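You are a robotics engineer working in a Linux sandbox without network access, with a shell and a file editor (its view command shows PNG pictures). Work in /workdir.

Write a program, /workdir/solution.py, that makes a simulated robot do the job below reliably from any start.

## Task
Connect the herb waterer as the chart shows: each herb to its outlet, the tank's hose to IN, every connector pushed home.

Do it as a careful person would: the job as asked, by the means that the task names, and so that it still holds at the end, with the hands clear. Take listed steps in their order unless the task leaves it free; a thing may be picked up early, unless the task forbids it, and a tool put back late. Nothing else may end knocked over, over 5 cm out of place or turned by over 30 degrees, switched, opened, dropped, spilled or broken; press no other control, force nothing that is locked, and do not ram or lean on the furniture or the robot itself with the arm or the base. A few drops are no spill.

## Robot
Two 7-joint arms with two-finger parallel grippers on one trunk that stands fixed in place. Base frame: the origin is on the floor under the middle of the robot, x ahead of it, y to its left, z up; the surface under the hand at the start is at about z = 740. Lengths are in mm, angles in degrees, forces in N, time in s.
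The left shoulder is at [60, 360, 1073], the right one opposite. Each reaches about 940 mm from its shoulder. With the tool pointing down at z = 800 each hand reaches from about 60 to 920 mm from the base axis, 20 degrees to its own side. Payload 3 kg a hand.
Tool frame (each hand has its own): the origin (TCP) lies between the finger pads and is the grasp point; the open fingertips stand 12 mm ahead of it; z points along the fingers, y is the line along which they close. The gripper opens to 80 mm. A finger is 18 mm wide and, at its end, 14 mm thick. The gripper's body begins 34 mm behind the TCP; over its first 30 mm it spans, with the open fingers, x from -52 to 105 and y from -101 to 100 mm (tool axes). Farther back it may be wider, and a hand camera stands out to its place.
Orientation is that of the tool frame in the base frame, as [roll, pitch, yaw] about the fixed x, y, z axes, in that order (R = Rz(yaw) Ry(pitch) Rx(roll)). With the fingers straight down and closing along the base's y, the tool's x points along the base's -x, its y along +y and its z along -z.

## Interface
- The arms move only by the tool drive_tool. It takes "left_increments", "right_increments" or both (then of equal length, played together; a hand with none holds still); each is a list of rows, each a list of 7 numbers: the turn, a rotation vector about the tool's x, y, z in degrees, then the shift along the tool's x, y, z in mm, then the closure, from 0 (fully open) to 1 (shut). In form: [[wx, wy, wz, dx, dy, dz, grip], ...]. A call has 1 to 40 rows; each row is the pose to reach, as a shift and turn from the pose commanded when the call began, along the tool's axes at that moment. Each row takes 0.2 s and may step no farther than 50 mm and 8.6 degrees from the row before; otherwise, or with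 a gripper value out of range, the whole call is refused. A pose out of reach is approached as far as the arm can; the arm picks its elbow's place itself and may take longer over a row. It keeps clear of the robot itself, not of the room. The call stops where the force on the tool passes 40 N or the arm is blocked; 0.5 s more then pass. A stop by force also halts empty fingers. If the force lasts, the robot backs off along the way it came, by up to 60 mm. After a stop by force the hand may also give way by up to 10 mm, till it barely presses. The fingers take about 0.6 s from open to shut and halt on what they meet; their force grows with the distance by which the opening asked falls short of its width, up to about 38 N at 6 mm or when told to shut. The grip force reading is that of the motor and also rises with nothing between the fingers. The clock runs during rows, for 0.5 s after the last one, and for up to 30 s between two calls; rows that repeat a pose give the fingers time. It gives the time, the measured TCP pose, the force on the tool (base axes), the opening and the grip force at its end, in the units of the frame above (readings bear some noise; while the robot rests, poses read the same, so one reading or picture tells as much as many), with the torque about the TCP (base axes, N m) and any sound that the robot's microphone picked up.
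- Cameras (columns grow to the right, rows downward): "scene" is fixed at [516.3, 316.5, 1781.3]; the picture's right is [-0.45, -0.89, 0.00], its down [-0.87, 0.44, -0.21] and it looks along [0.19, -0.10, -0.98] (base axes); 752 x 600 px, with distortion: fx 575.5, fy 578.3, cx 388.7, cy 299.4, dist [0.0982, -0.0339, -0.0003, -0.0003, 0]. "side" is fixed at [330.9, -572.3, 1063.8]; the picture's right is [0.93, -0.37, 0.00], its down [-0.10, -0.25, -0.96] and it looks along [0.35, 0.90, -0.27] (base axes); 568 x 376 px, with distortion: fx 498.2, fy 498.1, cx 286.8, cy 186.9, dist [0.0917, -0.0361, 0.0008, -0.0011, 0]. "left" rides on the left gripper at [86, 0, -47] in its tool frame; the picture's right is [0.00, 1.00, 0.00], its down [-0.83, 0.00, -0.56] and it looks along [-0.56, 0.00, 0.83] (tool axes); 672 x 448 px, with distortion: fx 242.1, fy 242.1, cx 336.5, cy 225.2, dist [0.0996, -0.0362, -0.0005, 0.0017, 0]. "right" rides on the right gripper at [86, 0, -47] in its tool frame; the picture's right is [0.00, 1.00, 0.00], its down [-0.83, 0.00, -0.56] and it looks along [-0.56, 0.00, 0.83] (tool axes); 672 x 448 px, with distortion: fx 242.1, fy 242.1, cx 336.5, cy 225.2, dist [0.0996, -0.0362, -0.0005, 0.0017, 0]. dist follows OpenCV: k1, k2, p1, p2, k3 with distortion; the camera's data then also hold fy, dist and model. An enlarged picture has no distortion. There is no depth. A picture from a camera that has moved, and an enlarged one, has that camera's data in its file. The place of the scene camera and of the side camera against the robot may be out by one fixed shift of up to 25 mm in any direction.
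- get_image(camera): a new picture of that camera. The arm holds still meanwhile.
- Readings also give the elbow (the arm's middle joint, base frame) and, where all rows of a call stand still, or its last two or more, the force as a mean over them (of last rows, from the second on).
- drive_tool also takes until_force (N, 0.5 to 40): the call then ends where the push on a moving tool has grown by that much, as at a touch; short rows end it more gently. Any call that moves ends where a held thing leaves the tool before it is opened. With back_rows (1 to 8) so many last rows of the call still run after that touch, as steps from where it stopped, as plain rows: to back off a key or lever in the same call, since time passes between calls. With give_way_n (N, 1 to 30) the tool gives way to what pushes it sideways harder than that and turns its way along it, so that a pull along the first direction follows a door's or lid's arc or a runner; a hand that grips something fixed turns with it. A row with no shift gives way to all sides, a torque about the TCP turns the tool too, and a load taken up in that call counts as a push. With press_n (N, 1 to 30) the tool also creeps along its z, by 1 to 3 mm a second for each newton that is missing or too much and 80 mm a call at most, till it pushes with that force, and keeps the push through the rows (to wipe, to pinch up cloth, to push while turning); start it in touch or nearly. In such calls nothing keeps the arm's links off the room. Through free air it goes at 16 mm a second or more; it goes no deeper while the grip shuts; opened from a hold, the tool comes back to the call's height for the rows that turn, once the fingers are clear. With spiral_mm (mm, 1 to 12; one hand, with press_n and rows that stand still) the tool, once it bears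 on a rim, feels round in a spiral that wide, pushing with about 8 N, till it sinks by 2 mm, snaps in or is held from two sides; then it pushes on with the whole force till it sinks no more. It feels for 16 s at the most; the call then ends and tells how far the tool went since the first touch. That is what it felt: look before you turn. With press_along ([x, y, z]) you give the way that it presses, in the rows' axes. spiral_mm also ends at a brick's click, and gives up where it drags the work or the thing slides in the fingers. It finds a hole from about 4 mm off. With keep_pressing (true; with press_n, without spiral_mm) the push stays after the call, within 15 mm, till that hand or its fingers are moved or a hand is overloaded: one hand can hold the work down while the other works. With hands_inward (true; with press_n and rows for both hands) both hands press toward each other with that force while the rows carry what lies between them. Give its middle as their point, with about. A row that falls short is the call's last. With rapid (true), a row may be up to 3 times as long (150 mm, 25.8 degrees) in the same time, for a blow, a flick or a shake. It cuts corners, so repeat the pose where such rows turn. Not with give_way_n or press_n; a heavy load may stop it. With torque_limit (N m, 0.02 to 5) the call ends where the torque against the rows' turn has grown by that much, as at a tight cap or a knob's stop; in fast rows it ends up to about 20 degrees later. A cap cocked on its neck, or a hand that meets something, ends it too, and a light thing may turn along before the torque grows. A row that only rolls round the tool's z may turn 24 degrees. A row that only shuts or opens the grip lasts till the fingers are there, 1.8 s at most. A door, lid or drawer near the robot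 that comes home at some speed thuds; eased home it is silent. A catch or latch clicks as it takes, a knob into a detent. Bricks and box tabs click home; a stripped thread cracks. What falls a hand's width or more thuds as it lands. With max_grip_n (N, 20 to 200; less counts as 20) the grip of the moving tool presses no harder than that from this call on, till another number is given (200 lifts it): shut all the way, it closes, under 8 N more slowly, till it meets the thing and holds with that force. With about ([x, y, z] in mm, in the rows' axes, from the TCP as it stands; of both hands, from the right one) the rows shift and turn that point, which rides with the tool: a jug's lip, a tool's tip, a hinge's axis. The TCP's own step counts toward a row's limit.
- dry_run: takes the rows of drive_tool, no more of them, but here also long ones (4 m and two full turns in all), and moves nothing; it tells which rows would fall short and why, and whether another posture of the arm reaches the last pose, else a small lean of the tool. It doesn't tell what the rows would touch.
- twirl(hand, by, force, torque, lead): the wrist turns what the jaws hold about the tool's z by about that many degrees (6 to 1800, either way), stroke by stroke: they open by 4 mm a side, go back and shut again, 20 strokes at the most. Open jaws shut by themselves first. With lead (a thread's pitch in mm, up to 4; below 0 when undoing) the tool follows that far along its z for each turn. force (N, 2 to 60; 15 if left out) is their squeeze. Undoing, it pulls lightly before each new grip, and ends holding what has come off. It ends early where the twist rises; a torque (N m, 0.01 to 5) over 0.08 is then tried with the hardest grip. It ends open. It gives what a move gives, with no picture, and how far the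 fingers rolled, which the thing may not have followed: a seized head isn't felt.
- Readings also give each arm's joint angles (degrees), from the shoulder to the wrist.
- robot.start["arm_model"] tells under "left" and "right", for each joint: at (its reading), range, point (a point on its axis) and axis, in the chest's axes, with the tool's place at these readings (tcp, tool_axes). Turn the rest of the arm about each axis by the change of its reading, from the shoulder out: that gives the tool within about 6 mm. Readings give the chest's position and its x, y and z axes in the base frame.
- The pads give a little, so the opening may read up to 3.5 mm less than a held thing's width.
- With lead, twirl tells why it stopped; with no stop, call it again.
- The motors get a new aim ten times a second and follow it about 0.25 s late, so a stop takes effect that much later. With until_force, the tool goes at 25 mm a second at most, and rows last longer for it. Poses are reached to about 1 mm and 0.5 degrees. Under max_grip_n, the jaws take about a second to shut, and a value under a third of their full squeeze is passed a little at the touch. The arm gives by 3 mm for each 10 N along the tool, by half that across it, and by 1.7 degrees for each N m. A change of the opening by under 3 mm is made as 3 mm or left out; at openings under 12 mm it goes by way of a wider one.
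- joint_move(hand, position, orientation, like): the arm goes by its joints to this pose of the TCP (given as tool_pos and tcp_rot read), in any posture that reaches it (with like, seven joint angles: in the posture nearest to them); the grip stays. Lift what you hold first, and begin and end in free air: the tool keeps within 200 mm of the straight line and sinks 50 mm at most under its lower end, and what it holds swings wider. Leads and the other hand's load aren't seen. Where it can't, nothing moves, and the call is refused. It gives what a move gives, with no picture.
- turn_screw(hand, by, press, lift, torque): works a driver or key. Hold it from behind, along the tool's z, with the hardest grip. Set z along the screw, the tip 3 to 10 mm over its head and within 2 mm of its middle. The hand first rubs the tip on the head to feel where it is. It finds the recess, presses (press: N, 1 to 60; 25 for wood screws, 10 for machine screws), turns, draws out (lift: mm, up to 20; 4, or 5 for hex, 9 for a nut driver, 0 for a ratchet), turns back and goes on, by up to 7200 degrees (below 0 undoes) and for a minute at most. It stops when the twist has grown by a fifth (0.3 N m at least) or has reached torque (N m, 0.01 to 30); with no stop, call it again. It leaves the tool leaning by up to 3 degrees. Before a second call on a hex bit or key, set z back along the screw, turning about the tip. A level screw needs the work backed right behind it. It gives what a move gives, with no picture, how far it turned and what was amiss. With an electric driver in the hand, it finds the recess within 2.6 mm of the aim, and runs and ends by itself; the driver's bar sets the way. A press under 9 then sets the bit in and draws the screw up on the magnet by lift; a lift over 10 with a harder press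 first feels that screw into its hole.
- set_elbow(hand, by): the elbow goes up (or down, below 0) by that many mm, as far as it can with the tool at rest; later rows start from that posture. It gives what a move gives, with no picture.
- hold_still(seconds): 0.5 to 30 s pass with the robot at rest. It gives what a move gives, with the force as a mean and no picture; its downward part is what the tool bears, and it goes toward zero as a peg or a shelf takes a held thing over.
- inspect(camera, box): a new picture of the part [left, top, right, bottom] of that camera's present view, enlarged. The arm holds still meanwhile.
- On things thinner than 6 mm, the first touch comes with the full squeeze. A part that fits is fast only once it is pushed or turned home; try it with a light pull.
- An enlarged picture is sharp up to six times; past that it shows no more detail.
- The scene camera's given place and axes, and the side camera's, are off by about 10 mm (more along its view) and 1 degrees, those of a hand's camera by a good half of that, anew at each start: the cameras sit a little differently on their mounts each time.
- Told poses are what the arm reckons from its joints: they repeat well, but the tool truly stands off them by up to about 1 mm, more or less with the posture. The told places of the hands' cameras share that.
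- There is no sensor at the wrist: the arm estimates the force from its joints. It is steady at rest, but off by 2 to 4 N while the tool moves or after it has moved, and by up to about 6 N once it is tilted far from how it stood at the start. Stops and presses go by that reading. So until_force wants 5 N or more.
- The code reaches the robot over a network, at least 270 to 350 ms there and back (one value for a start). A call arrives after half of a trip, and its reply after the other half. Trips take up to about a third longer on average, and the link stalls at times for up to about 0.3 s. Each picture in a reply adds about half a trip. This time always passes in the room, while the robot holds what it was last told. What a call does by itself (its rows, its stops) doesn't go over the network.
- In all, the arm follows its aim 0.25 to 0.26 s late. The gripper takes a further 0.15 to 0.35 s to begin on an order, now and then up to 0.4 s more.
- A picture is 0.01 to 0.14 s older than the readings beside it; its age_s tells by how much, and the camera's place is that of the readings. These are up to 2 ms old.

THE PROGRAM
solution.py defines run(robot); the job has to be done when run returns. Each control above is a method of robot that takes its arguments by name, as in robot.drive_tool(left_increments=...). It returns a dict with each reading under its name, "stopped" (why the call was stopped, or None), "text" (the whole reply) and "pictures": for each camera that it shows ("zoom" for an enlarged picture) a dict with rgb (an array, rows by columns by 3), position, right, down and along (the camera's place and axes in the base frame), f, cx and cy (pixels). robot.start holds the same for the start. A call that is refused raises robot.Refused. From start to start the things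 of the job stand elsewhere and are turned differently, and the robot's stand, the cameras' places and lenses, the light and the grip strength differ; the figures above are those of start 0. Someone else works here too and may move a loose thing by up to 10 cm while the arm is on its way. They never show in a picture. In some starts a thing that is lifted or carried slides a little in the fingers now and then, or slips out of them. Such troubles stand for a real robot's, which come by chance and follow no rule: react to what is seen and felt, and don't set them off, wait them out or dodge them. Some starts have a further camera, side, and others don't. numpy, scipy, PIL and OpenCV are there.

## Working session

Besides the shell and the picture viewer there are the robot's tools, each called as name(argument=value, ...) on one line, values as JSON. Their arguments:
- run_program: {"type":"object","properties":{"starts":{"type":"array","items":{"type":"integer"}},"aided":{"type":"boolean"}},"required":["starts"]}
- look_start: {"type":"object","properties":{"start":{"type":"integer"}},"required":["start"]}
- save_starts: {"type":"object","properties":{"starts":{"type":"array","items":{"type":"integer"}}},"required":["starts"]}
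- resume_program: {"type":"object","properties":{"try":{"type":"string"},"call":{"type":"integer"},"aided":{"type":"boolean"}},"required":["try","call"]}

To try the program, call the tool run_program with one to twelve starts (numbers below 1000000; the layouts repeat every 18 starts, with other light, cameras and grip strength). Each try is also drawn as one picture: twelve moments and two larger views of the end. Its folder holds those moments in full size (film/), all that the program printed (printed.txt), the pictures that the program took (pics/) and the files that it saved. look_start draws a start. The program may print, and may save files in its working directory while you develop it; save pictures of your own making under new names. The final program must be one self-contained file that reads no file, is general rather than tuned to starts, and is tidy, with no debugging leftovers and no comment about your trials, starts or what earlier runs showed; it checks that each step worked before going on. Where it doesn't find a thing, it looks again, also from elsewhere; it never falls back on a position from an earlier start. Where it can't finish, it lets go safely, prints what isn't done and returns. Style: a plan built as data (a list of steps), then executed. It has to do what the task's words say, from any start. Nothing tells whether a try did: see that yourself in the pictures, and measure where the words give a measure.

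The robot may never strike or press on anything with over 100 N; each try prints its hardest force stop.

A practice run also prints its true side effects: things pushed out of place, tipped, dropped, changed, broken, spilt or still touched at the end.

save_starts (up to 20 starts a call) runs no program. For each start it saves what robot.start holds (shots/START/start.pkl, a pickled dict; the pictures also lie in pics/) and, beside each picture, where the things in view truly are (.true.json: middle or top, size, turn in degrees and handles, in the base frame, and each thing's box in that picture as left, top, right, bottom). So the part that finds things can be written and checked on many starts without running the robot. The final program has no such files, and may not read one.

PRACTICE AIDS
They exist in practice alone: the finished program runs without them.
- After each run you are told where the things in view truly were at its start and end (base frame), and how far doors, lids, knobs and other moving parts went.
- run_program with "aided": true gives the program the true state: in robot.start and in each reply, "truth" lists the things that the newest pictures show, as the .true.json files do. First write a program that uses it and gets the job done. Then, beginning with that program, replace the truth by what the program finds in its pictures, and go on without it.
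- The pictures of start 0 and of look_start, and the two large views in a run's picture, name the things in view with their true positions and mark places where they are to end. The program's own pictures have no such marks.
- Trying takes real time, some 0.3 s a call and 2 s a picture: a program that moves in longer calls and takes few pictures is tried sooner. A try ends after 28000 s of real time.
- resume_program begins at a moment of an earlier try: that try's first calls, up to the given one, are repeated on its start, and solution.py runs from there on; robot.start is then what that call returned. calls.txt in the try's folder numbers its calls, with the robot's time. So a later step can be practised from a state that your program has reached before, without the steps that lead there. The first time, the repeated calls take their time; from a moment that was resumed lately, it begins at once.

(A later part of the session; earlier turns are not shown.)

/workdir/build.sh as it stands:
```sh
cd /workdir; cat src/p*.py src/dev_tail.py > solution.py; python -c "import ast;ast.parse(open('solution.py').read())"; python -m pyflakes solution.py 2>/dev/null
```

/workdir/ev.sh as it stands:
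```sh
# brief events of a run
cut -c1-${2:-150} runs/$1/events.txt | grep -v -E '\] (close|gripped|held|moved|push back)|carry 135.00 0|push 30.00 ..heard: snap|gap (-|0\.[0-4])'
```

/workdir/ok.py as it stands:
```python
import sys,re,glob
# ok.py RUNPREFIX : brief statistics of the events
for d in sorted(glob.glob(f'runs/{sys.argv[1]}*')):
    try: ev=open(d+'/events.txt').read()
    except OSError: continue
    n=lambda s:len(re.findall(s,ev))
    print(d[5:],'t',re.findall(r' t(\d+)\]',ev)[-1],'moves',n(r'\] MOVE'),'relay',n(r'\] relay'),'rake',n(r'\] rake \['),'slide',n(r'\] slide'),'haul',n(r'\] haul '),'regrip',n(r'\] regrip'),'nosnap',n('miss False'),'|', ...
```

```bash
cd /workdir; sh build.sh; cut -c1-170 runs/043_start219/events.txt | head -70; grep -c . runs/043_start219/events.txt; grep "40 N" runs/043_start219/trace.txt | cut -c1-200; cat tmp/t13.txt | cut -c1-220
```

```text
[316 p5 t602] moved [3, 4, 5, 6, 7, 8] [-105.7  -86.8  -67.9  -49.   -30.    -6.   -41.2  -36.   -30.8  -25.6  -20.4  -13.8]
[316 p5 t602] moved [9, 10] [ -4.9 -20.5  -2.9  -1.7]
[316 p5 t602] push back [3, 4, 5, 6, 7, 8] 3 [103.8  84.2  64.7  45.   25.4   0.5] 31.16
[320 p5 t620] push 33.00 [] [-0.1  0.5  1.6] 0.10 [-0.5 -1.6  2. ] [0.1 0.1 0.1]
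[328 p10 t626] moved [3, 4, 5, 6, 7, 8] [43.  34.2 25.4 16.6  7.8 -3.3 26.8 23.1 19.3 15.5 11.8  7. ]
[328 p10 t626] push back [3, 4, 5, 6, 7, 8] 3 [61.4 50.6 39.8 28.9 18.   4.3] 16.62
[332 p10 t647] push 33.00 [] [13.4  2.8  2.3] -0.10 [-7.1  2.1  5. ] [-0.1 -0.4 -0. ]
[340 p15 t653] moved [3, 4, 5, 6, 7, 8] [62.8 50.4 37.9 25.5 13.  -2.7 20.9 19.5 18.2 16.8 15.4 13.6]
[340 p15 t653] push back [3, 4, 5, 6, 7, 8] 6 [-1.3  0.2  1.8  3.3  4.8  6.8] -2.32
[345 p15 t674] push 33.00 [] [ 2.8 -0.3  0.9] -0.10 [-6.2 -2.2  0.8] [ 0.1 -0.1  0.3]
[353 p20 t680] moved [3, 4, 5, 6, 7, 8] [ 2.2  4.1  6.1  8.1 10.1 12.6 -0.9 -0.9 -1.  -1.  -1.1 -1.2]
[353 p20 t680] push back [9, 10] 9 [ 7.1 22.8] -9.05
[357 p20 t697] push 33.00 [] [-9.7  0.5  0.8] -0.30 [-4.3 -0.4  0.9] [ 0.2 -0.3  0.1]
[358 p20 t701] push 33.00 [] [-8.8  1.2  0.8] -0.20 [-5.2 -0.5  3.5] [ 0.1 -0.   0.1]
[359 p20 t705] push 33.00 [] [-8.7  2.3  1.1] -0.20 [-6.9  1.6  4.7] [-0.   0.1  0.1]
[367 p25 t711] MOVE pot 2 to outlet 5 7 [ 164.6 -157.8    7.6] 294 90 [90, 90, 90] 5 281.00
[372 p27 t723] close [ 165.9 -157.9    7.8] 293.28 -0.18 0.93
[375 p27 t730] gripped right [ 168.2 -151.3   20.2] [-66.3  28.4   0.1] F[-0.1 -1.5  1. ] o13.9
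[376 p27 t733] carry 135.00 0
[381 p29 t744] box [-0.4  0.3 -0.6] 0.40
[382 p30 t744] held [ 0.  -0.  -0.5] -0.31 0.84 0.02 0.85
[386 p30 t757] push 30.00 ['heard: snap'] [6.1 0.2 0.1] -0.66 [-4.6 -2.6  0.2] [ 0.1 -0.1  0.1]
[386 p30 t757] miss True [ 6.   0.1 -0.2]
[390 p31 t763] gap -0.00 [-0.1 -0.   0. ]
[396 p36 t766] ORDER 253 [((6, 9), 234), ((2, 3), 246)]
[396 p36 t766] MOVE pot 4 to outlet 4 9 [ 196.8 -236.9    7.5] 288 90 [90, 90] 4 281.00
[401 p38 t779] close [ 198.1 -237.4    7.4] 288.99 0.05 0.94
[405 p38 t786] gripped right [ 200.4 -230.8   20.5] [-71.1  28.3   0.4] F[-0.1 -2.   0. ] o13.9
[406 p38 t790] carry 135.00 0
[411 p40 t801] box [-0.5 -1.6 -0.3] 0.08
[412 p41 t801] held [0.1 0.1 0.5] -0.23 1.04 -0.35 0.89
[416 p41 t815] push 30.00 ['heard: snap'] [ 7.2 -1.2 -0.4] -0.86 [-1.2 -2.2  1.6] [ 0.   0.1 -0.1]
[416 p41 t815] miss True [ 7.  -1.  -0.8]
[420 p42 t821] gap 0.24 [ 0.3 -0.6  0. ]
[426 p47 t824] MOVE pot 4 to outlet 4 6 [225.8 264.    7.6] 85 40 [40, 40] 3 281.00
[426 p47 t824] relay 6 left 15.70 9.00 0.00 True [226.9  22.6  14.4] [175.  230.    7.5] 85.04
[432 p47 t842] gripped left [225.4  22.8  17. ] [-89.2  12.1   0.3] F[-0.6 -1.5  8.8] o4.0
[444 p52 t860] MOVE pot 4 to outlet 4 6 [227.4 233.4   7.6] 90 76 [76, 76] 3 280.00
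[449 p54 t871] close [229.8 234.7   8.4] 89.28 1.21 0.89
[453 p54 t879] gripped left [230.5 227.2  21.2] [89.2 27.7  0. ] F[-1.3  0.5  3. ] o13.9
[454 p54 t882] carry 135.00 0
[459 p56 t902] box [ 0.1 -0.3  0.7] -0.23
[460 p57 t902] held [ 0.  -0.  -0.6] -0.10 0.51 -0.19 0.77
[463 p57 t914] push 30.00 ['heard: snap'] [ 6.5 -0.1 -1.3] -0.59 [-7.3  2.5  2.2] [ 0.2 -0.4 -0.1]
[463 p57 t914] miss True [ 6.3 -0.  -1.6]
[467 p58 t920] gap -0.13 [-0.4 -0.3  0. ]
[473 p63 t923] ORDER 3 [((2, 3), 258)]
[473 p63 t923] MOVE pot 3 to outlet 1 2 [242.9 266.9   7.6] 87 90 [90] 2 280.00
[478 p65 t934] close [245.2 268.2   8.3] 86.77 0.52 0.93
[482 p65 t942] gripped left [244.4 260.8  20.1] [86.8 27.9  0.3] F[-2.3 -1.6  1.9] o13.9
[483 p65 t945] carry 135.00 0
[488 p67 t960] box [-0.4  0.8 -0.2] -0.11
[489 p68 t960] held [ 0.   0.2 -0.2] 0.35 -1.02 -0.08 0.85
[493 p68 t974] push 30.00 [] [ 8.  -0.1 -1.2] -1.22 [-5.2  1.7  2.8] [ 0.1 -0.3  0.4]
[494 p69 t974] held [-0.1  0.3 -0.7] -0.01 9.35 -1.22 0.52
[494 p69 t974] miss False [7.4 0.4 1.5]
[498 p70 t981] gap 5.16 [1.3 0.  0. ]
[501 p70 t988] regrip left [ 29.2 146.9  44.9] [-0.7 31.4  0.1] F[-2.  -0.9  1.8] o14.2
[503 p70 t994] push 33.00 ['heard: snap'] [ 0.2 -0.2  0.1] -1.00 [-8.4  0.2  4.2] [ 0.  -0.2 -0.1]
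[507 p71 t1000] gap -0.34 [ 1.5 -0.5  0. ]
[513 p76 t1007] MOVE pot 3 to outlet 1 3 [ 259.4 -298.4    7.6] 280 90 [90] 1 280.00
[519 p78 t1021] close [ 260.1 -298.1    7.9] 280.12 -0.79 0.93
[523 p78 t1028] gripped right [ 260.8 -290.5   20. ] [-79.9  27.9  -0.3] F[-1.  -2.2  0.4] o13.9
[524 p78 t1032] carry 135.00 0
[529 p80 t1056] box [ 0.1  0.8 -0.7] -0.02
[530 p81 t1056] held [ 0.  -0.1 -0.6] -0.39 0.83 0.01 0.84
[534 p81 t1070] push 30.00 ['heard: snap'] [ 6.7 -0.   0.1] -0.47 [-2.8 -0.3  1. ] [-0.   0.1  0.1]
[534 p81 t1070] miss True [ 6.6  0.2 -0.2]
[538 p82 t1075] gap 0.10 [-0.5 -0.   0. ]
[548 p88 t1091] gap 0.08 [-1.6  0.5  0. ]
87
320 t620.5 shift<push<shove<push_box_back<look_round left [603.4, 70.0, 786.3] [-179.8, 33.1, -156.5] F[-0.5, -1.6, 2.0] o0.0 J[66.5, 43.4, -37.6, 120.4, -33.2, 8.4, 96.5] E[212.0, 137.0, 1258.1] stop
321 t622.1 play<glide<shove<push_box_back<look_round left [584.9, 61.1, 797.4] [-179.9, 24.9, -156.6] F[0.2, 0.7, 1.8] o0.0 J[56.6, 35.9, -26.2, 122.0, -28.4, 13.6, 87.0] E[225.0, 175.0, 1286.0] None 
322 t624.0 play<glide<rise<fly<overlook left [584.4, 61.2, 910.6] [-179.9, 24.9, -156.6] F[-1.1, 0.1, 0.7] o0.0 J[57.6, 20.0, -26.4, 124.6, -28.1, 26.0, 81.2] E[186.2, 230.1, 1344.8] None left joints 
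323 t626.4 swing<fly<overlook<survey<look_round left [503.2, 12.1, 1170.8] [180.0, -7.9, 179.1] F[-2.0, 0.1, 0.9] o0.0 J[34.7, 4.3, 1.9, 97.2, 4.5, 84.9, 35.0] E[145.8, 297.1, 1382.0] None stops so fa
329 t634.0 swing<fly<shove<push_box_back<look_round left [579.4, 78.3, 910.8] [-179.9, 20.0, -171.0] F[-0.9, -0.7, 1.5] o0.0 J[43.8, 16.3, -15.1, 128.8, -23.1, 21.2, 59.5] E[194.0, 260.9, 1354.0] None
330 t635.9 play<glide<move<fly<shove left [579.2, 77.9, 824.8] [-179.9, 20.0, -171.0] F[-1.5, -1.2, 3.4] o0.0 J[44.9, 28.3, -17.0, 127.3, -25.4, 11.0, 64.3] E[232.0, 222.1, 1313.9] None left joints al
331 t637.7 play<glide<shove<push_box_back<look_round left [594.3, 80.4, 784.8] [179.9, 33.1, -171.4] F[-0.6, 0.1, 2.4] o0.0 J[68.7, 44.9, -42.0, 126.0, -31.7, -6.3, 82.7] E[207.9, 132.0, 1252.9] None 
332 t646.9 shift<push<shove<push_box_back<look_round left [662.1, 91.6, 787.1] [-179.8, 32.9, -171.6] F[-7.1, 2.1, 5.0] o0.0 J[53.6, 46.1, -32.5, 115.1, -31.6, -2.0, 75.1] E[258.9, 164.1, 1241.8] stop
333 t648.5 play<glide<shove<push_box_back<look_round left [643.3, 87.8, 794.4] [179.8, 25.1, -171.2] F[-0.5, -0.4, 1.0] o0.0 J[42.8, 38.9, -19.3, 116.6, -29.6, 7.0, 67.2] E[268.9, 204.0, 1269.8] None 
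334 t650.3 play<glide<rise<fly<overlook left [642.6, 88.3, 910.1] [179.7, 25.1, -171.3] F[-2.1, -1.5, 0.8] o0.0 J[40.5, 23.1, -15.8, 120.3, -27.0, 18.9, 60.0] E[224.1, 249.1, 1333.1] None left joints 
335 t652.9 swing<fly<overlook<survey<look_round left [503.5, 21.9, 1171.2] [179.9, -8.0, 179.5] F[-1.7, -1.4, 0.8] o0.0 J[38.0, 3.4, -2.4, 98.4, 4.7, 84.9, 34.4] E[142.1, 301.1, 1383.9] None stops so 
341 t661.2 swing<park<use<fly<shove left [349.7, 429.9, 1079.3] [180.0, -0.3, 179.8] F[-1.1, -1.4, 2.2] o0.0 J[-14.1, -47.4, 0.5, 158.4, 0.4, 69.3, -14.0] E[-111.9, 316.1, 1346.9] None stops so far: 1
342 t664.5 swing<fly<shove<push_box_back<look_round right [636.0, -7.8, 910.8] [179.8, 19.8, 179.1] F[-1.7, -0.9, -0.2] o22.1 J[38.5, 27.1, -6.7, 111.3, -17.8, 26.1, 48.8] E[236.0, -231.8, 1316.9] Non
343 t666.4 play<glide<move<fly<shove right [635.5, -8.1, 825.2] [-179.8, 20.1, 179.2] F[-0.6, -0.6, 0.9] o0.0 J[40.1, 37.1, -9.0, 110.0, -20.0, 17.7, 52.8] E[264.0, -205.2, 1276.2] None right joints a
344 t668.2 play<glide<shove<push_box_back<look_round right [650.9, -8.9, 784.8] [-180.0, 33.1, 179.4] F[-1.5, -1.3, -0.2] o0.0 J[56.8, 48.4, -29.1, 109.4, -27.0, 0.3, 69.1] E[248.9, -144.0, 1229.0] No
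345 t674.0 shift<push<shove<push_box_back<look_round right [666.7, -8.7, 785.8] [179.8, 32.9, 179.8] F[-6.2, -2.2, 0.8] o0.0 J[53.3, 49.0, -26.5, 106.4, -26.8, 1.5, 66.7] E[260.9, -152.0, 1223.9] stop
346 t675.6 play<glide<shove<push_box_back<look_round right [647.9, -7.4, 795.2] [-179.8, 24.9, 179.8] F[-0.8, -0.7, 0.2] o0.0 J[44.1, 42.8, -14.6, 108.0, -24.4, 10.6, 58.7] E[270.9, -184.8, 1250.9] No
347 t677.4 play<glide<rise<fly<overlook right [646.9, -8.2, 911.2] [-179.8, 24.9, 179.7] F[-1.8, -2.3, 0.5] o0.0 J[42.5, 28.2, -11.8, 111.6, -22.5, 21.2, 53.0] E[234.1, -224.1, 1313.0] None right join
348 t680.1 swing<fly<overlook<survey<look_round right [503.0, 31.4, 1171.5] [180.0, -7.9, 179.3] F[-0.7, -0.6, -1.0] o0.0 J[34.5, 9.3, 5.8, 90.8, 4.2, 85.9, 40.4] E[164.1, -278.0, 1371.1] None stops s
354 t688.5 swing<fly<shove<push_box_back<look_round right [636.7, -186.8, 910.7] [-179.9, 20.1, 177.9] F[-1.8, -1.3, -0.9] o0.0 J[8.8, 17.1, 6.7, 128.2, -27.4, 17.3, 42.0] E[228.1, -324.0, 1351.1] Non
355 t690.3 play<glide<move<fly<shove right [636.5, -186.0, 824.6] [-179.8, 19.9, 178.3] F[-1.2, -0.9, 0.2] o0.0 J[15.2, 28.6, -1.5, 125.7, -35.9, 8.1, 50.6] E[277.0, -303.0, 1311.0] None right joints 
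356 t692.2 play<glide<shove<push_box_back<look_round right [651.3, -186.2, 784.8] [179.6, 32.9, 177.8] F[-1.3, -2.0, 0.5] o0.0 J[48.4, 45.3, -37.8, 123.8, -39.6, -17.1, 70.3] E[277.1, -190.9, 1248.9] 
357 t696.9 shift<push<shove<push_box_back<look_round right [659.0, -187.1, 785.5] [179.7, 32.7, 177.5] F[-4.3, -0.4, 0.9] o0.0 J[46.0, 44.8, -35.8, 122.3, -40.0, -15.5, 69.6] E[282.0, -199.0, 1250.2] 
358 t700.7 shift<push<shove<push_box_back<look_round right [659.9, -186.4, 785.5] [179.6, 32.8, 177.1] F[-5.2, -0.5, 3.5] o0.0 J[46.3, 45.0, -35.8, 122.2, -39.1, -15.4, 69.4] E[282.1, -198.0, 1249.0] 
359 t704.6 shift<push<shove<push_box_back<look_round right [660.0, -185.3, 785.8] [179.6, 32.8, 177.6] F[-6.9, 1.6, 4.7] o0.0 J[45.9, 44.9, -35.5, 122.2, -39.1, -15.5, 68.8] E[283.0, -199.0, 1250.1] s
360 t706.3 play<glide<shove<push_box_back<look_round right [640.8, -186.9, 794.5] [179.7, 25.1, 177.9] F[-1.5, -1.9, 0.7] o0.0 J[28.4, 35.2, -16.9, 124.2, -44.3, -3.1, 63.3] E[288.0, -264.0, 1285.8] N
361 t708.1 play<glide<rise<fly<overlook right [640.4, -186.8, 911.5] [179.6, 25.1, 177.9] F[-1.7, -0.6, 0.1] o0.0 J[15.5, 17.3, -1.3, 129.5, -34.5, 10.8, 49.0] E[227.0, -316.1, 1350.0] None right join
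362 t711.0 swing<fly<overlook<survey<look_round right [507.2, 29.4, 1171.4] [-179.9, -8.1, -179.8] F[-0.6, -1.4, -0.4] o0.0 J[28.6, 10.1, 11.9, 89.9, 3.1, 86.5, 39.9] E[170.2, -279.9, 1370.0] None sto
368 t719.5 swing<fly<take<plug<advance right [514.9, -112.2, 910.7] [179.7, 28.0, 113.6] F[-0.4, -1.4, -0.1] o0.0 J[77.0, 16.4, -42.2, 129.4, -23.1, 46.4, 119.0] E[147.0, -229.0, 1358.9] None stops so
369 t721.1 play<glide<move<fly<take right [515.1, -112.2, 855.7] [-179.6, 28.0, 113.9] F[0.1, -0.1, 0.4] o22.1 J[79.0, 26.1, -43.9, 129.7, -14.9, 38.9, 115.6] E[153.0, -181.9, 1331.0] None right joint
371 t723.2 play<glide<move<take<plug right [514.8, -112.5, 801.5] [180.0, 27.9, 113.2] F[-1.9, -2.6, 0.6] o22.1 J[83.8, 38.6, -46.8, 129.0, 1.4, 31.9, 107.3] E[145.9, -127.1, 1285.0] None right joints
373 t725.5 play<glide<move<settle<take right [513.7, -112.4, 779.5] [180.0, 27.9, 113.2] F[-0.6, -2.3, 0.8] o22.1 J[85.1, 43.6, -46.9, 128.1, 8.7, 30.1, 103.2] E[141.9, -107.1, 1263.0] None right join
374 t727.5 play<glide<take<plug<advance right [514.6, -112.7, 761.0] [179.9, 28.4, 113.6] F[0.0, -1.4, 1.0] o22.1 J[83.6, 46.2, -44.9, 127.1, 9.4, 28.5, 103.4] E[147.9, -99.8, 1249.9] None right joint
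375 t729.5 play<set_opening<take<plug<advance right [514.5, -112.7, 761.1] [179.9, 28.4, 113.7] F[-0.1, -1.5, 1.0] o13.9 J[83.6, 46.2, -44.9, 127.1, 9.4, 28.5, 103.4] E[147.9, -99.8, 1249.9] None righ
376 t732.9 play<glide<tow<carry<sight right [514.3, -112.8, 820.9] [179.9, 28.4, 113.7] F[0.0, -1.5, 0.0] o13.9 J[89.7, 39.0, -52.5, 129.7, 5.4, 33.8, 103.3] E[127.1, -122.9, 1287.1] None right joints
377 t735.3 play<glide<tow<carry<sight right [547.6, -102.4, 820.8] [179.9, 28.4, 113.6] F[0.0, -0.8, 1.4] o13.9 J[84.5, 42.0, -50.0, 122.8, 6.4, 36.3, 101.4] E[147.0, -115.9, 1271.8] None right joints
378 t739.5 play<glide<tow<carry<sight right [622.2, -80.2, 823.1] [179.9, 28.6, 179.6] F[-1.1, -2.3, 0.6] o13.9 J[54.3, 35.8, -28.2, 124.8, -14.8, -1.4, 49.5] E[234.0, -185.1, 1287.1] None right joint
380 t743.7 play<glide<tow<sight<plug right [620.6, -14.8, 823.1] [179.9, 28.6, -180.0] F[-1.0, -2.0, -1.0] o13.9 J[59.0, 39.0, -27.7, 117.8, -12.5, 4.1, 52.5] E[225.0, -159.9, 1272.0] None right joint
383 t747.2 play<glide<plug<advance<connect right [646.8, -47.9, 793.8] [179.9, 27.7, 180.0] F[-1.5, -1.1, 0.3] o13.9 J[50.6, 42.8, -23.2, 115.1, -12.1, 1.6, 48.4] E[256.9, -172.0, 1252.9] None right j
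384 t748.7 play<glide<move<settle<plug right [649.5, -47.6, 792.4] [179.9, 27.7, -179.5] F[-1.6, -1.1, 0.0] o13.9 J[49.9, 43.1, -22.7, 114.5, -12.3, 1.5, 47.8] E[259.0, -173.3, 1252.0] None right join
385 t750.1 play<settle<plug<advance<connect right [649.2, -47.1, 793.7] [-179.9, 27.8, -179.7] F[-0.7, -0.7, 0.8] o13.9 J[50.7, 43.1, -23.3, 114.5, -12.2, 1.8, 48.2] E[257.0, -170.9, 1252.1] None righ
386 t757.3 shift<push<plug<advance<connect right [667.5, -47.1, 793.3] [-179.7, 27.1, -179.7] F[-4.6, -2.6, 0.2] o13.9 J[47.2, 44.3, -20.8, 110.6, -11.8, 4.5, 46.2] E[269.0, -178.0, 1245.0] stopped in
387 t759.6 play<set_opening<release<plug<advance right [667.6, -47.1, 793.4] [-179.7, 27.1, -179.7] F[-1.4, -1.5, 0.5] o21.8 J[47.2, 44.3, -20.7, 110.6, -11.8, 4.5, 46.2] E[269.0, -178.0, 1245.0] None
388 t761.4 play<glide<release<plug<advance right [663.6, -46.9, 818.5] [-179.9, 27.5, -179.8] F[-1.0, -1.3, 0.4] o21.8 J[48.4, 40.6, -21.8, 112.9, -12.1, 5.5, 46.1] E[258.1, -183.0, 1263.0] None right
389 t763.4 play<glide<gap_at<seat<advance right [623.4, -47.2, 874.7] [-179.9, 10.1, -179.7] F[-0.3, -1.1, 0.8] o21.8 J[36.9, 28.2, -7.5, 113.2, -3.2, 30.1, 32.9] E[244.2, -236.2, 1313.3] None right j
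391 t766.2 swing<fly<overlook<survey<look_round right [507.8, 28.8, 1171.9] [179.9, -7.8, 180.0] F[0.0, -1.0, -0.8] o21.8 J[32.4, 9.7, 7.5, 90.3, 3.8, 86.1, 39.5] E[167.1, -278.9, 1371.0] None stops s
397 t774.9 swing<fly<take<plug<advance right [483.3, -191.3, 910.9] [-179.9, 27.8, 108.3] F[-1.0, -2.4, -0.6] o21.8 J[116.9, 46.6, -83.7, 141.4, 28.3, 44.4, 81.9] E[25.8, -112.9, 1283.9] None stops so
398 t776.5 play<glide<move<fly<take right [483.8, -191.4, 855.7] [179.6, 28.3, 108.1] F[0.2, -1.3, 0.0] o21.8 J[109.4, 48.2, -72.6, 141.2, 32.4, 37.4, 82.8] E[51.0, -96.0, 1265.0] None right joints al
400 t778.6 play<glide<move<take<plug right [483.9, -191.1, 801.4] [-179.9, 27.9, 108.2] F[-1.1, -0.9, 1.0] o21.8 J[101.1, 50.6, -61.9, 139.2, 36.6, 31.9, 82.5] E[80.1, -82.3, 1244.0] None right joints
402 t780.9 play<glide<move<settle<take right [481.7, -191.6, 779.6] [-179.8, 27.9, 109.1] F[-0.4, -1.8, 0.4] o21.8 J[98.3, 51.7, -57.8, 138.8, 38.3, 29.1, 81.8] E[89.1, -77.0, 1234.0] None right joint
403 t782.4 play<settle<take<plug<advance right [482.5, -191.9, 779.2] [-179.8, 27.9, 109.1] F[-0.1, -2.1, 0.4] o21.8 J[98.1, 51.8, -57.7, 138.6, 38.3, 29.0, 81.8] E[89.9, -77.0, 1234.2] None right joi
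< truncated lines 124-222 >
...8 swing<park<gap_at<seat<is_home left [349.7, 429.8, 1080.2] [180.0, 0.1, 179.9] F[-1.3, 0.1, 1.3] o22.1 J[-14.1, -47.7, 0.5, 158.6, 0.4, 69.0, -14.0] E[-112.8, 316.0, 1346.9] None stops so 
554 t1105.5 swing<fly<gap_at<seat<is_home left [623.4, 285.7, 911.0] [179.8, 10.1, 179.6] F[-1.4, -1.1, 1.7] o22.1 J[-7.0, 13.7, 14.2, 130.5, -10.4, 26.5, 15.0] E[213.7, 359.1, 1360.9] None stops so f
555 t1106.9 play<glide<move<fly<gap_at left [622.2, 286.4, 875.5] [-179.8, 9.7, 179.3] F[-2.5, -0.4, 2.3] o22.1 J[-6.4, 18.2, 13.0, 130.6, -12.3, 22.4, 15.9] E[236.1, 361.1, 1348.1] None left joints a
557 t1110.3 swing<park<gap_at<seat<is_home left [349.9, 429.8, 1080.4] [-180.0, 0.0, -180.0] F[-0.7, -0.3, 1.5] o22.1 J[-14.1, -47.7, 0.5, 158.6, 0.4, 69.1, -13.9] E[-113.1, 316.1, 1347.1] None stops 
558 t1113.7 swing<fly<gap_at<seat<is_home left [623.7, -46.9, 911.5] [179.9, 10.1, 179.9] F[-1.9, 0.7, 1.1] o22.1 J[37.8, 32.0, -1.2, 99.6, -8.4, 40.6, 42.8] E[249.1, 215.9, 1296.8] None stops so far:
559 t1115.2 play<glide<move<fly<gap_at left [623.0, -46.5, 874.3] [179.9, 10.1, 179.9] F[-3.0, -0.3, 0.5] o22.1 J[37.9, 35.5, -1.4, 99.9, -8.8, 36.9, 43.4] E[259.2, 208.1, 1281.8] None left joints all
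561 t1119.1 swing<park<gap_at<seat<is_home left [349.5, 430.3, 1079.7] [-179.8, -0.1, -179.9] F[-1.3, -1.3, 1.3] o22.1 J[-14.3, -47.6, 0.5, 158.6, 0.6, 69.2, -14.0] E[-112.2, 316.1, 1347.0] None stops
562 t1122.1 swing<fly<gap_at<seat<is_home left [621.9, 186.0, 910.9] [179.9, 9.8, 179.4] F[-2.5, 0.3, 2.6] o22.1 J[4.8, 16.6, 12.5, 125.8, -13.0, 29.1, 26.7] E[225.0, 328.0, 1353.0] None stops so far:
563 t1123.5 play<glide<move<fly<gap_at left [621.6, 186.5, 876.1] [-179.9, 10.4, 179.5] F[-2.0, 0.8, 2.6] o22.1 J[5.9, 20.6, 10.7, 126.3, -15.7, 24.1, 29.0] E[244.9, 325.0, 1340.1] None left joints al
565 t1125.8 play<glide<gap_at<seat<is_home left [623.2, 104.9, 875.5] [179.9, 9.7, -180.0] F[-0.8, 0.0, 1.8] o22.1 J[13.9, 24.9, 10.6, 118.7, -17.4, 28.9, 37.9] E[257.2, 294.9, 1324.9] None left joint
567 t1128.3 play<glide<gap_at<seat<is_home left [623.7, -9.2, 875.2] [-179.9, 10.2, -179.9] F[-2.5, 0.5, 1.8] o22.1 J[24.1, 32.7, 10.4, 105.3, -19.3, 35.2, 47.7] E[271.8, 249.1, 1294.9] None left join
569 t1132.1 swing<park<gap_at<seat<is_home left [350.0, 430.1, 1080.1] [179.9, 0.1, -179.9] F[-0.3, -0.6, 1.5] o22.1 J[-14.2, -47.7, 0.6, 158.6, 0.4, 69.0, -13.8] E[-113.0, 316.1, 1346.9] None stops s
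570 t1135.9 swing<fly<gap_at<seat<is_home left [617.1, -180.8, 910.3] [-179.8, 9.9, 171.3] F[-3.6, -0.2, 1.6] o22.1 J[50.4, 47.4, -7.4, 73.6, -0.4, 51.3, 37.2] E[252.0, 144.9, 1226.9] None stops so fa
571 t1137.3 play<glide<move<fly<gap_at left [616.4, -179.3, 875.7] [180.0, 10.3, 170.8] F[-1.5, -1.0, 2.7] o22.1 J[50.4, 49.8, -7.3, 74.7, -0.7, 47.5, 37.3] E[255.9, 139.9, 1214.1] None left joints al
573 t1141.5 swing<park<gap_at<seat<is_home left [350.0, 429.8, 1080.1] [-179.8, 0.0, -179.9] F[-0.1, -0.4, 0.9] o22.1 J[-14.1, -47.6, 0.4, 158.5, 0.5, 69.1, -14.0] E[-112.0, 316.0, 1347.1] None stops 
574 t1144.7 swing<fly<gap_at<seat<is_home left [623.2, 66.5, 911.2] [179.8, 10.1, 180.0] F[-1.2, -0.1, 1.2] o22.1 J[29.4, 22.8, -1.3, 115.2, -8.0, 33.4, 34.6] E[234.1, 264.0, 1332.0] None stops so far
575 t1146.1 play<glide<move<fly<gap_at left [622.9, 66.8, 875.1] [-180.0, 9.7, -179.9] F[-1.4, -1.2, 1.1] o22.1 J[29.2, 26.7, -1.3, 115.3, -8.0, 29.7, 34.8] E[249.0, 256.9, 1318.0] None left joints al
577 t1148.6 play<glide<move<seat<is_home left [658.4, 64.4, 816.0] [-179.9, 31.8, 180.0] F[-1.3, 0.6, 2.0] o22.1 J[51.6, 41.2, -27.7, 116.5, -23.6, -1.6, 58.0] E[254.1, 177.9, 1263.1] None left joints
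578 t1151.0 play<glide<seat<is_home<execute left [658.8, 64.6, 786.7] [180.0, 31.8, 180.0] F[-1.8, -0.2, 2.3] o22.1 J[51.7, 45.8, -27.9, 114.7, -22.5, -4.0, 58.9] E[262.0, 166.0, 1241.0] None left joi
579 t1152.8 play<set_opening<seat<is_home<execute left [658.6, 65.6, 786.4] [-180.0, 31.7, -179.9] F[-2.3, 2.0, 1.4] o14.2 J[51.8, 45.8, -28.0, 114.8, -22.5, -3.9, 59.0] E[262.0, 166.0, 1241.0] None l
580 t1154.3 play<glide<seat<is_home<execute left [659.1, 65.6, 787.9] [-179.9, 28.1, -179.8] F[1.8, 5.2, 3.1] o14.2 J[45.4, 43.2, -21.3, 113.7, -22.9, 1.0, 55.6] E[273.1, 187.0, 1250.0] None left join
581 t1159.6 shift<push<seat<is_home<execute left [660.0, 65.5, 787.4] [-180.0, 27.6, -179.7] F[-4.4, 3.8, 3.1] o14.2 J[44.4, 43.2, -20.3, 113.3, -22.6, 1.7, 55.0] E[275.0, 189.0, 1250.0] stopped in ro
582 t1161.6 play<set_opening<release<seat<is_home left [660.0, 65.6, 787.4] [-179.9, 27.6, -179.8] F[-1.7, 0.6, 2.1] o22.1 J[44.4, 43.2, -20.3, 113.4, -22.6, 1.6, 54.9] E[274.9, 190.0, 1250.0] None le
583 t1163.4 play<glide<release<seat<is_home left [656.8, 63.7, 812.9] [-179.9, 27.6, -179.8] F[-1.6, -0.8, 1.0] o22.1 J[44.9, 39.3, -20.3, 115.3, -22.7, 3.6, 54.2] E[264.1, 197.0, 1268.9] None left jo
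584 t1165.4 play<glide<gap_at<seat<is_home left [621.6, 64.2, 875.3] [-179.9, 10.6, 179.8] F[-0.6, -1.8, 3.0] o22.1 J[28.9, 26.5, -0.8, 115.8, -9.4, 28.7, 35.9] E[249.0, 256.8, 1319.1] None left joint
586 t1169.0 swing<park<use<seat<is_home left [350.2, 430.1, 1079.5] [-180.0, 0.3, -179.7] F[0.3, -1.3, 1.4] o22.1 J[-14.1, -47.8, 0.5, 158.7, 0.4, 68.8, -13.7] E[-113.1, 316.0, 1346.0] None stops so f
587 t1171.6 swing<fly<gap_at<seat<is_home right [601.1, -279.2, 911.4] [-179.8, 9.9, 171.2] F[0.6, -1.5, -0.1] o21.8 J[-4.1, 10.9, 12.4, 134.2, -12.2, 26.2, 27.2] E[200.1, -352.1, 1367.9] None stops s
588 t1173.0 play<glide<move<fly<gap_at right [601.6, -279.1, 874.4] [179.9, 10.2, 171.2] F[-0.1, 0.0, -0.1] o21.8 J[-2.9, 15.7, 10.5, 134.4, -15.7, 20.9, 30.0] E[224.0, -353.0, 1354.9] None right join
590 t1175.6 play<glide<move<seat<is_home right [638.2, -285.6, 816.2] [179.9, 32.1, 170.9] F[-1.1, -2.9, 0.1] o21.8 J[42.6, 37.6, -40.9, 132.2, -40.5, -17.6, 65.9] E[275.0, -235.9, 1285.1] None right 
591 t1178.0 play<glide<seat<is_home<execute right [638.7, -284.9, 785.9] [180.0, 32.4, 170.9] F[-0.4, -1.0, 0.1] o21.8 J[43.6, 44.1, -41.1, 130.6, -36.5, -21.6, 66.0] E[288.9, -216.9, 1257.1] None rig
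592 t1179.9 play<set_opening<seat<is_home<execute right [638.5, -285.2, 785.8] [180.0, 32.4, 170.9] F[-0.9, -1.3, 0.0] o14.2 J[43.6, 44.1, -41.1, 130.6, -36.5, -21.6, 66.0] E[288.9, -216.9, 1257.1] No
593 t1181.4 play<glide<seat<is_home<execute right [639.0, -285.4, 787.2] [179.9, 28.3, 170.9] F[3.0, 0.4, -0.6] o14.2 J[33.9, 38.7, -32.4, 128.9, -43.2, -14.2, 66.0] E[294.0, -256.0, 1276.1] None righ
594 t1190.2 shift<push<seat<is_home<execute right [657.3, -292.7, 786.7] [-179.6, 27.8, 171.8] F[-15.2, -4.5, 1.4] o14.2 J[26.8, 38.6, -26.5, 125.1, -45.0, -10.8, 64.0] E[303.9, -278.0, 1273.9] None r
595 t1192.3 play<set_opening<release<seat<is_home right [657.3, -292.8, 786.7] [-179.6, 27.8, 171.6] F[-0.3, -0.3, -1.1] o22.1 J[27.0, 38.5, -26.6, 125.3, -44.8, -10.9, 64.0] E[303.9, -276.9, 1274.1] 
596 t1194.1 play<glide<release<seat<is_home right [658.3, -288.9, 812.3] [-179.9, 28.2, 171.0] F[-0.7, -1.7, -1.2] o22.1 J[25.9, 34.1, -25.0, 126.7, -45.0, -7.9, 63.2] E[290.0, -287.1, 1293.1] None ri
597 t1196.2 play<glide<gap_at<seat<is_home right [603.2, -280.6, 876.0] [180.0, 10.1, 171.3] F[0.0, 0.2, -0.8] o22.1 J[-8.6, 16.1, 15.8, 133.9, -19.0, 21.8, 32.1] E[225.0, -362.0, 1355.1] None right j
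599 t1199.5 swing<park<gap_at<seat<is_home right [349.5, -429.8, 1079.7] [-180.0, 0.0, 179.8] F[-0.3, 0.1, -1.3] o22.1 J[-14.4, -47.7, 0.8, 158.6, 0.6, 69.1, -13.8] E[-112.8, -315.0, 1347.1] None stop
600 t1202.6 swing<fly<gap_at<seat<is_home right [623.4, -94.5, 910.9] [-179.8, 10.1, -179.9] F[0.0, -1.5, 0.0] o22.1 J[23.8, 21.0, 1.9, 118.1, -9.8, 32.2, 33.4] E[233.0, -280.0, 1338.0] None stops so 
601 t1204.1 play<glide<move<fly<gap_at right [622.8, -95.3, 875.6] [179.7, 9.9, -180.0] F[-0.7, -1.1, -0.1] o22.1 J[23.7, 24.9, 1.7, 118.5, -10.0, 27.9, 33.7] E[249.0, -274.1, 1325.0] None right joint
603 t1207.7 swing<park<EXPERIMENT<run<<module> right [349.9, -430.1, 1079.9] [-179.9, 0.1, 179.9] F[0.6, -0.5, -0.9] o22.1 J[-14.4, -47.7, 0.7, 158.6, 0.5, 69.0, -13.9] E[-111.9, -314.9, 1347.0] None 
runs/031_start108 14 missed 0 of 55 off [ 0.3 -0.6] [2.6 2.3]
  runs/031_start109 26 new [  0.    0.    0.   -5.  -10.6 -16.2 -21.8 -27.4 -34.5   0.    0. ] [0.  0.  0.  3.7 4.1 4.5 4.9 5.3 5.8 0.  0. ] run 39.46197139379376
  runs/031_start109 27 new [  0.    0.    0.  -10.   -3.1   3.8  10.6  17.5  26.2   0.    0. ] [ 0.   0.   0.  -2.7 -3.7 -4.7 -5.6 -6.6 -7.8  0.   0. ] run 23.39799469998536
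runs/031_start109 34 missed 9 of 227 off [0.5 0.2] [5.1 6.5]
runs/031_start110 19 missed 0 of 72 off [ 1.4 -0.4] [2.9 1.7]
runs/031_start112 21 missed 0 of 77 off [ 0.5 -0.6] [2.3 2.4]
runs/031_start113 40 missed 0 of 206 off [0.5 0.1] [2.5 1.7]
runs/031_start119 19 missed 0 of 59 off [ 1.2 -0.2] [3.  1.6]
runs/031_start123 14 missed 0 of 61 off [1.  0.5] [5.1 2.4]
runs/031_start125 18 missed 0 of 77 off [0.3 0.5] [3.6 2.3]
  runs/035_start111 11 new [   4.9    4.9    4.9  -52.   -63.5  -75.   -86.5  -98.  -112.5    4.1   -2. ] [14.9 14.9 14.9  3.1  4.5  6.   7.5  8.9 10.7  5.2  5.3] run 9.297620470360869
  runs/035_start111 12 new [   2.2    3.1    4.   -45.2  -58.3  -71.4  -84.5  -97.5 -114.1    3.9   -2.2] [ 4.7  4.7  4.7  2.5  4.5  6.4  8.4 10.3 12.7 -6.  -5.9] run 9.340850260044817
  runs/035_start111 13 new [   0.     0.     0.   -44.7  -57.8  -70.9  -84.   -97.  -113.6    0.     0. ] [ 0.   0.   0.   2.4  4.3  6.3  8.2 10.1 12.5  0.   0. ] run 0.0
  runs/035_start111 14 new [   4.2    2.4    0.7  -44.8  -57.6  -70.4  -83.2  -95.9 -112.     0.     0. ] [ 3.1  3.1  3.   3.4  5.2  7.1  8.9 10.7 13.   0.   0. ] run 0.0
  runs/035_start111 15 new [   3.9    2.2    0.4  -44.4  -57.4  -70.5  -83.6  -96.7 -113.2    0.     0. ] [ 3.6  3.6  3.5  3.7  5.6  7.6  9.5 11.4 13.8  0.   0. ] run 0.0
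  runs/035_start111 16 new [   0.     0.     0.   -44.3  -57.4  -70.5  -83.6  -96.6 -113.2    0.     0. ] [ 0.   0.   0.   2.6  4.5  6.5  8.4 10.3 12.7  0.   0. ] run 0.0
  runs/035_start111 17 new [   0.     0.     0.   -44.6  -57.6  -70.7  -83.8  -96.9 -113.4    0.     0. ] [ 0.   0.   0.   2.9  4.8  6.8  8.7 10.6 13.   0.   0. ] run 0.0
  runs/035_start111 18 new [   0.     0.     0.   -44.5  -57.5  -70.6  -83.7  -96.8 -113.3    0.     0. ] [ 0.   0.   0.   3.   5.   6.9  8.9 10.8 13.2  0.   0. ] run 0.0
  runs/035_start111 19 new [   0.     0.     0.   -44.2  -57.3  -70.4  -83.5  -96.5 -113.1    0.     0. ] [ 0.   0.   0.   2.6  4.5  6.5  8.4 10.3 12.7  0.   0. ] run 0.0
  runs/035_start111 20 new [  4.3   2.6   0.8 -70.2 -55.1 -40.  -24.9  -9.8   9.2   0.    0. ] [19.3 19.3 19.3  9.3 12.9 16.4 20.  23.6 28.2  0.   0. ] run 16.81802588232452
  runs/035_start111 22 new [ 4.8  1.3 -2.2  0.   0.   0.   0.   0.   0.   0.   0. ] [2.1 2.  1.9 0.  0.  0.  0.  0.  0.  0.  0. ] run 0.0
  runs/035_start111 23 new [ 5.3  1.8 -1.7  0.   0.   0.   0.   0.   0.   0.   0. ] [3.4 3.3 3.2 0.  0.  0.  0.  0.  0.  0.  0. ] run 0.0
  runs/035_start111 24 new [ 5.3  1.9 -1.6  0.   0.   0.   0.   0.   0.   0.   0. ] [3.1 3.  2.9 0.  0.  0.  0.  0.  0.  0.  0. ] run 0.0
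  runs/035_start111 25 new [  0.    0.    0.    0.    0.    0.    0.    0.    0.  -44.7  20.4] [  0.    0.    0.    0.    0.    0.    0.    0.    0.  -49.3 -27.6] run 0.0
  runs/035_start111 26 new [ 5.5  2.1 -1.4  0.   0.   0.   0.   0.   0.   0.   0. ] [2.  1.9 1.8 0.  0.  0.  0.  0.  0.  0.  0. ] run 0.0
  runs/035_start111 28 new [  5.1   1.6  -1.9   0.    0.    0.    0.    0.    0.  -44.3  20.7] [  1.8   1.7   1.6   0.    0.    0.    0.    0.    0.  -50.3 -28.6] run 0.0
runs/035_start111 29 missed 74 of 134 off [1.2 2.7] [5.8 6.5]
runs/035_start114 21 missed 0 of 67 off [ 1.3 -0.2] [2.5 1.3]
runs/035_start116 19 missed 0 of 60 off [ 1.3 -0.9] [3.8 2.4]
  runs/035_start117 19 new [0. 0. 0. 0. 0. 0. 0. 0. 0. 0. 0.] [0. 0. 0. 0. 0. 0. 0. 0. 0. 0. 0.] run 5.165279924508809
runs/035_start117 25 missed 0 of 109 off [0.4 0. ] [2.6 0.9]
  runs/035_start120 5 new [ 0.   0.   0.   0.   0.   0.   0.   0.   0.  10.8 19.5] [ 0.   0.   0.   0.   0.   0.   0.   0.   0.  -2.1 -2.6] run 10.25023010412383
  runs/035_start120 6 new [ 0.   0.   0.   0.   0.   0.   0.   0.   0.   8.6 23.3] [0.  0.  0.  0.  0.  0.  0.  0.  0.  3.1 1. ] run 8.505457788445142
  runs/035_start120 7 new [ 0.   0.   0.   0.   0.   0.   0.   0.   0.   0.  21.5] [ 0.   0.   0.   0.   0.   0.   0.   0.   0.  -0.1 -3.9] run 0.0
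  runs/035_start120 8 new [ 0.   0.   0.   0.   0.   0.   0.   0.   0.  -0.5 21. ] [ 0.   0.   0.   0.   0.   0.   0.   0.   0.  -0.  -3.8] run 0.0
  runs/035_start120 9 new [ 0.   0.   0.   0.   0.   0.   0.   0.   0.  -0.2 18.7] [ 0.   0.   0.   0.   0.   0.   0.   0.   0.  -0.2 -3.7] run 0.0
  runs/035_start120 10 new [ 0.   0.   0.   0.   0.   0.   0.   0.   0.   1.1 19.9] [ 0.   0.   0.   0.   0.   0.   0.   0.   0.  -0.5 -4. ] run 0.0
  runs/035_start120 11 new [ 0.   0.   0.   0.   0.   0.   0.   0.   0.   0.3 17.5] [ 0.   0.   0.   0.   0.   0.   0.   0.   0.   0.3 -3.1] run 0.0
  runs/035_start120 12 new [ 0.   0.   0.   0.   0.   0.   0.   0.   0.   0.1 17.2] [ 0.   0.   0.   0.   0.   0.   0.   0.   0.  -0.5 -3.9] run 0.0
  runs/035_start120 13 new [ 0.   0.   0.   0.   0.   0.   0.   0.   0.   0.1 16.3] [ 0.   0.   0.   0.   0.   0.   0.   0.   0.  -0.7 -3.9] run 0.0
  runs/035_start120 14 new [ 0.   0.   0.   0.   0.   0.   0.   0.   0.   1.2 17.5] [ 0.   0.   0.   0.   0.   0.   0.   0.   0.  -1.1 -4.4] run 0.0
  runs/035_start120 15 new [ 0.   0.   0.   0.   0.   0.   0.   0.   0.   1.1 17.3] [ 0.   0.   0.   0.   0.   0.   0.   0.   0.  -0.9 -4.2] run 0.0
  runs/035_start120 16 new [ 0.   0.   0.   0.   0.   0.   0.   0.   0.   0.1 16.4] [ 0.   0.   0.   0.   0.   0.   0.   0.   0.  -0.6 -3.9] run 0.0
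  runs/035_start120 17 new [ 0.   0.   0.   0.   0.   0.   0.   0.   0.   0.4 16.6] [ 0.   0.   0.   0.   0.   0.   0.   0.   0.  -0.6 -3.8] run 0.0
  runs/035_start120 18 new [ 0.   0.   0.   0.   0.   0.   0.   0.   0.   1.5 17.7] [ 0.   0.   0.   0.   0.   0.   0.   0.   0.  -1.1 -4.3] run 0.0
  runs/035_start120 19 new [ 0.   0.   0.   0.   0.   0.   0.   0.   0.   1.4 16.8] [ 0.   0.   0.   0.   0.   0.   0.   0.   0.  -0.6 -3.8] run 0.0
  runs/035_start120 20 new [ 0.   0.   0.   0.   0.   0.   0.   0.   0.   0.6 16.8] [ 0.   0.   0.   0.   0.   0.   0.   0.   0.  -0.9 -4.2] run 0.0
  runs/035_start120 21 new [ 0.   0.   0.   0.   0.   0.   0.   0.   0.  -0.4 15.9] [ 0.   0.   0.   0.   0.   0.   0.   0.   0.  -0.9 -4.2] run 0.0
  runs/035_start120 22 new [ 0.   0.   0.   0.   0.   0.   0.   0.   0.   0.  15.4] [ 0.   0.   0.   0.   0.   0.   0.   0.   0.   0.1 -3.1] run 0.0
  runs/035_start120 23 new [ 0.   0.   0.   0.   0.   0.   0.   0.   0.  -1.5 14.7] [ 0.   0.   0.   0.   0.   0.   0.   0.   0.   0.8 -2.6] run 0.0
  runs/035_start120 24 new [ 0.   0.   0.   0.   0.   0.   0.   0.   0.  -2.  14.3] [ 0.   0.   0.   0.   0.   0.   0.   0.   0.   0.9 -2.5] run 0.0
runs/035_start120 29 missed 20 of 123 off [1.4 0.4] [3.9 1.9]
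runs/035_start124 17 missed 0 of 70 off [ 0.9 -0.2] [2.3 1.6]
```

```bash
cd /workdir && sh build.sh && rm -rf tmp/src_044 && cp -r src tmp/src_044 && cat ok.py ev.sh
```

```text
(no output)
```

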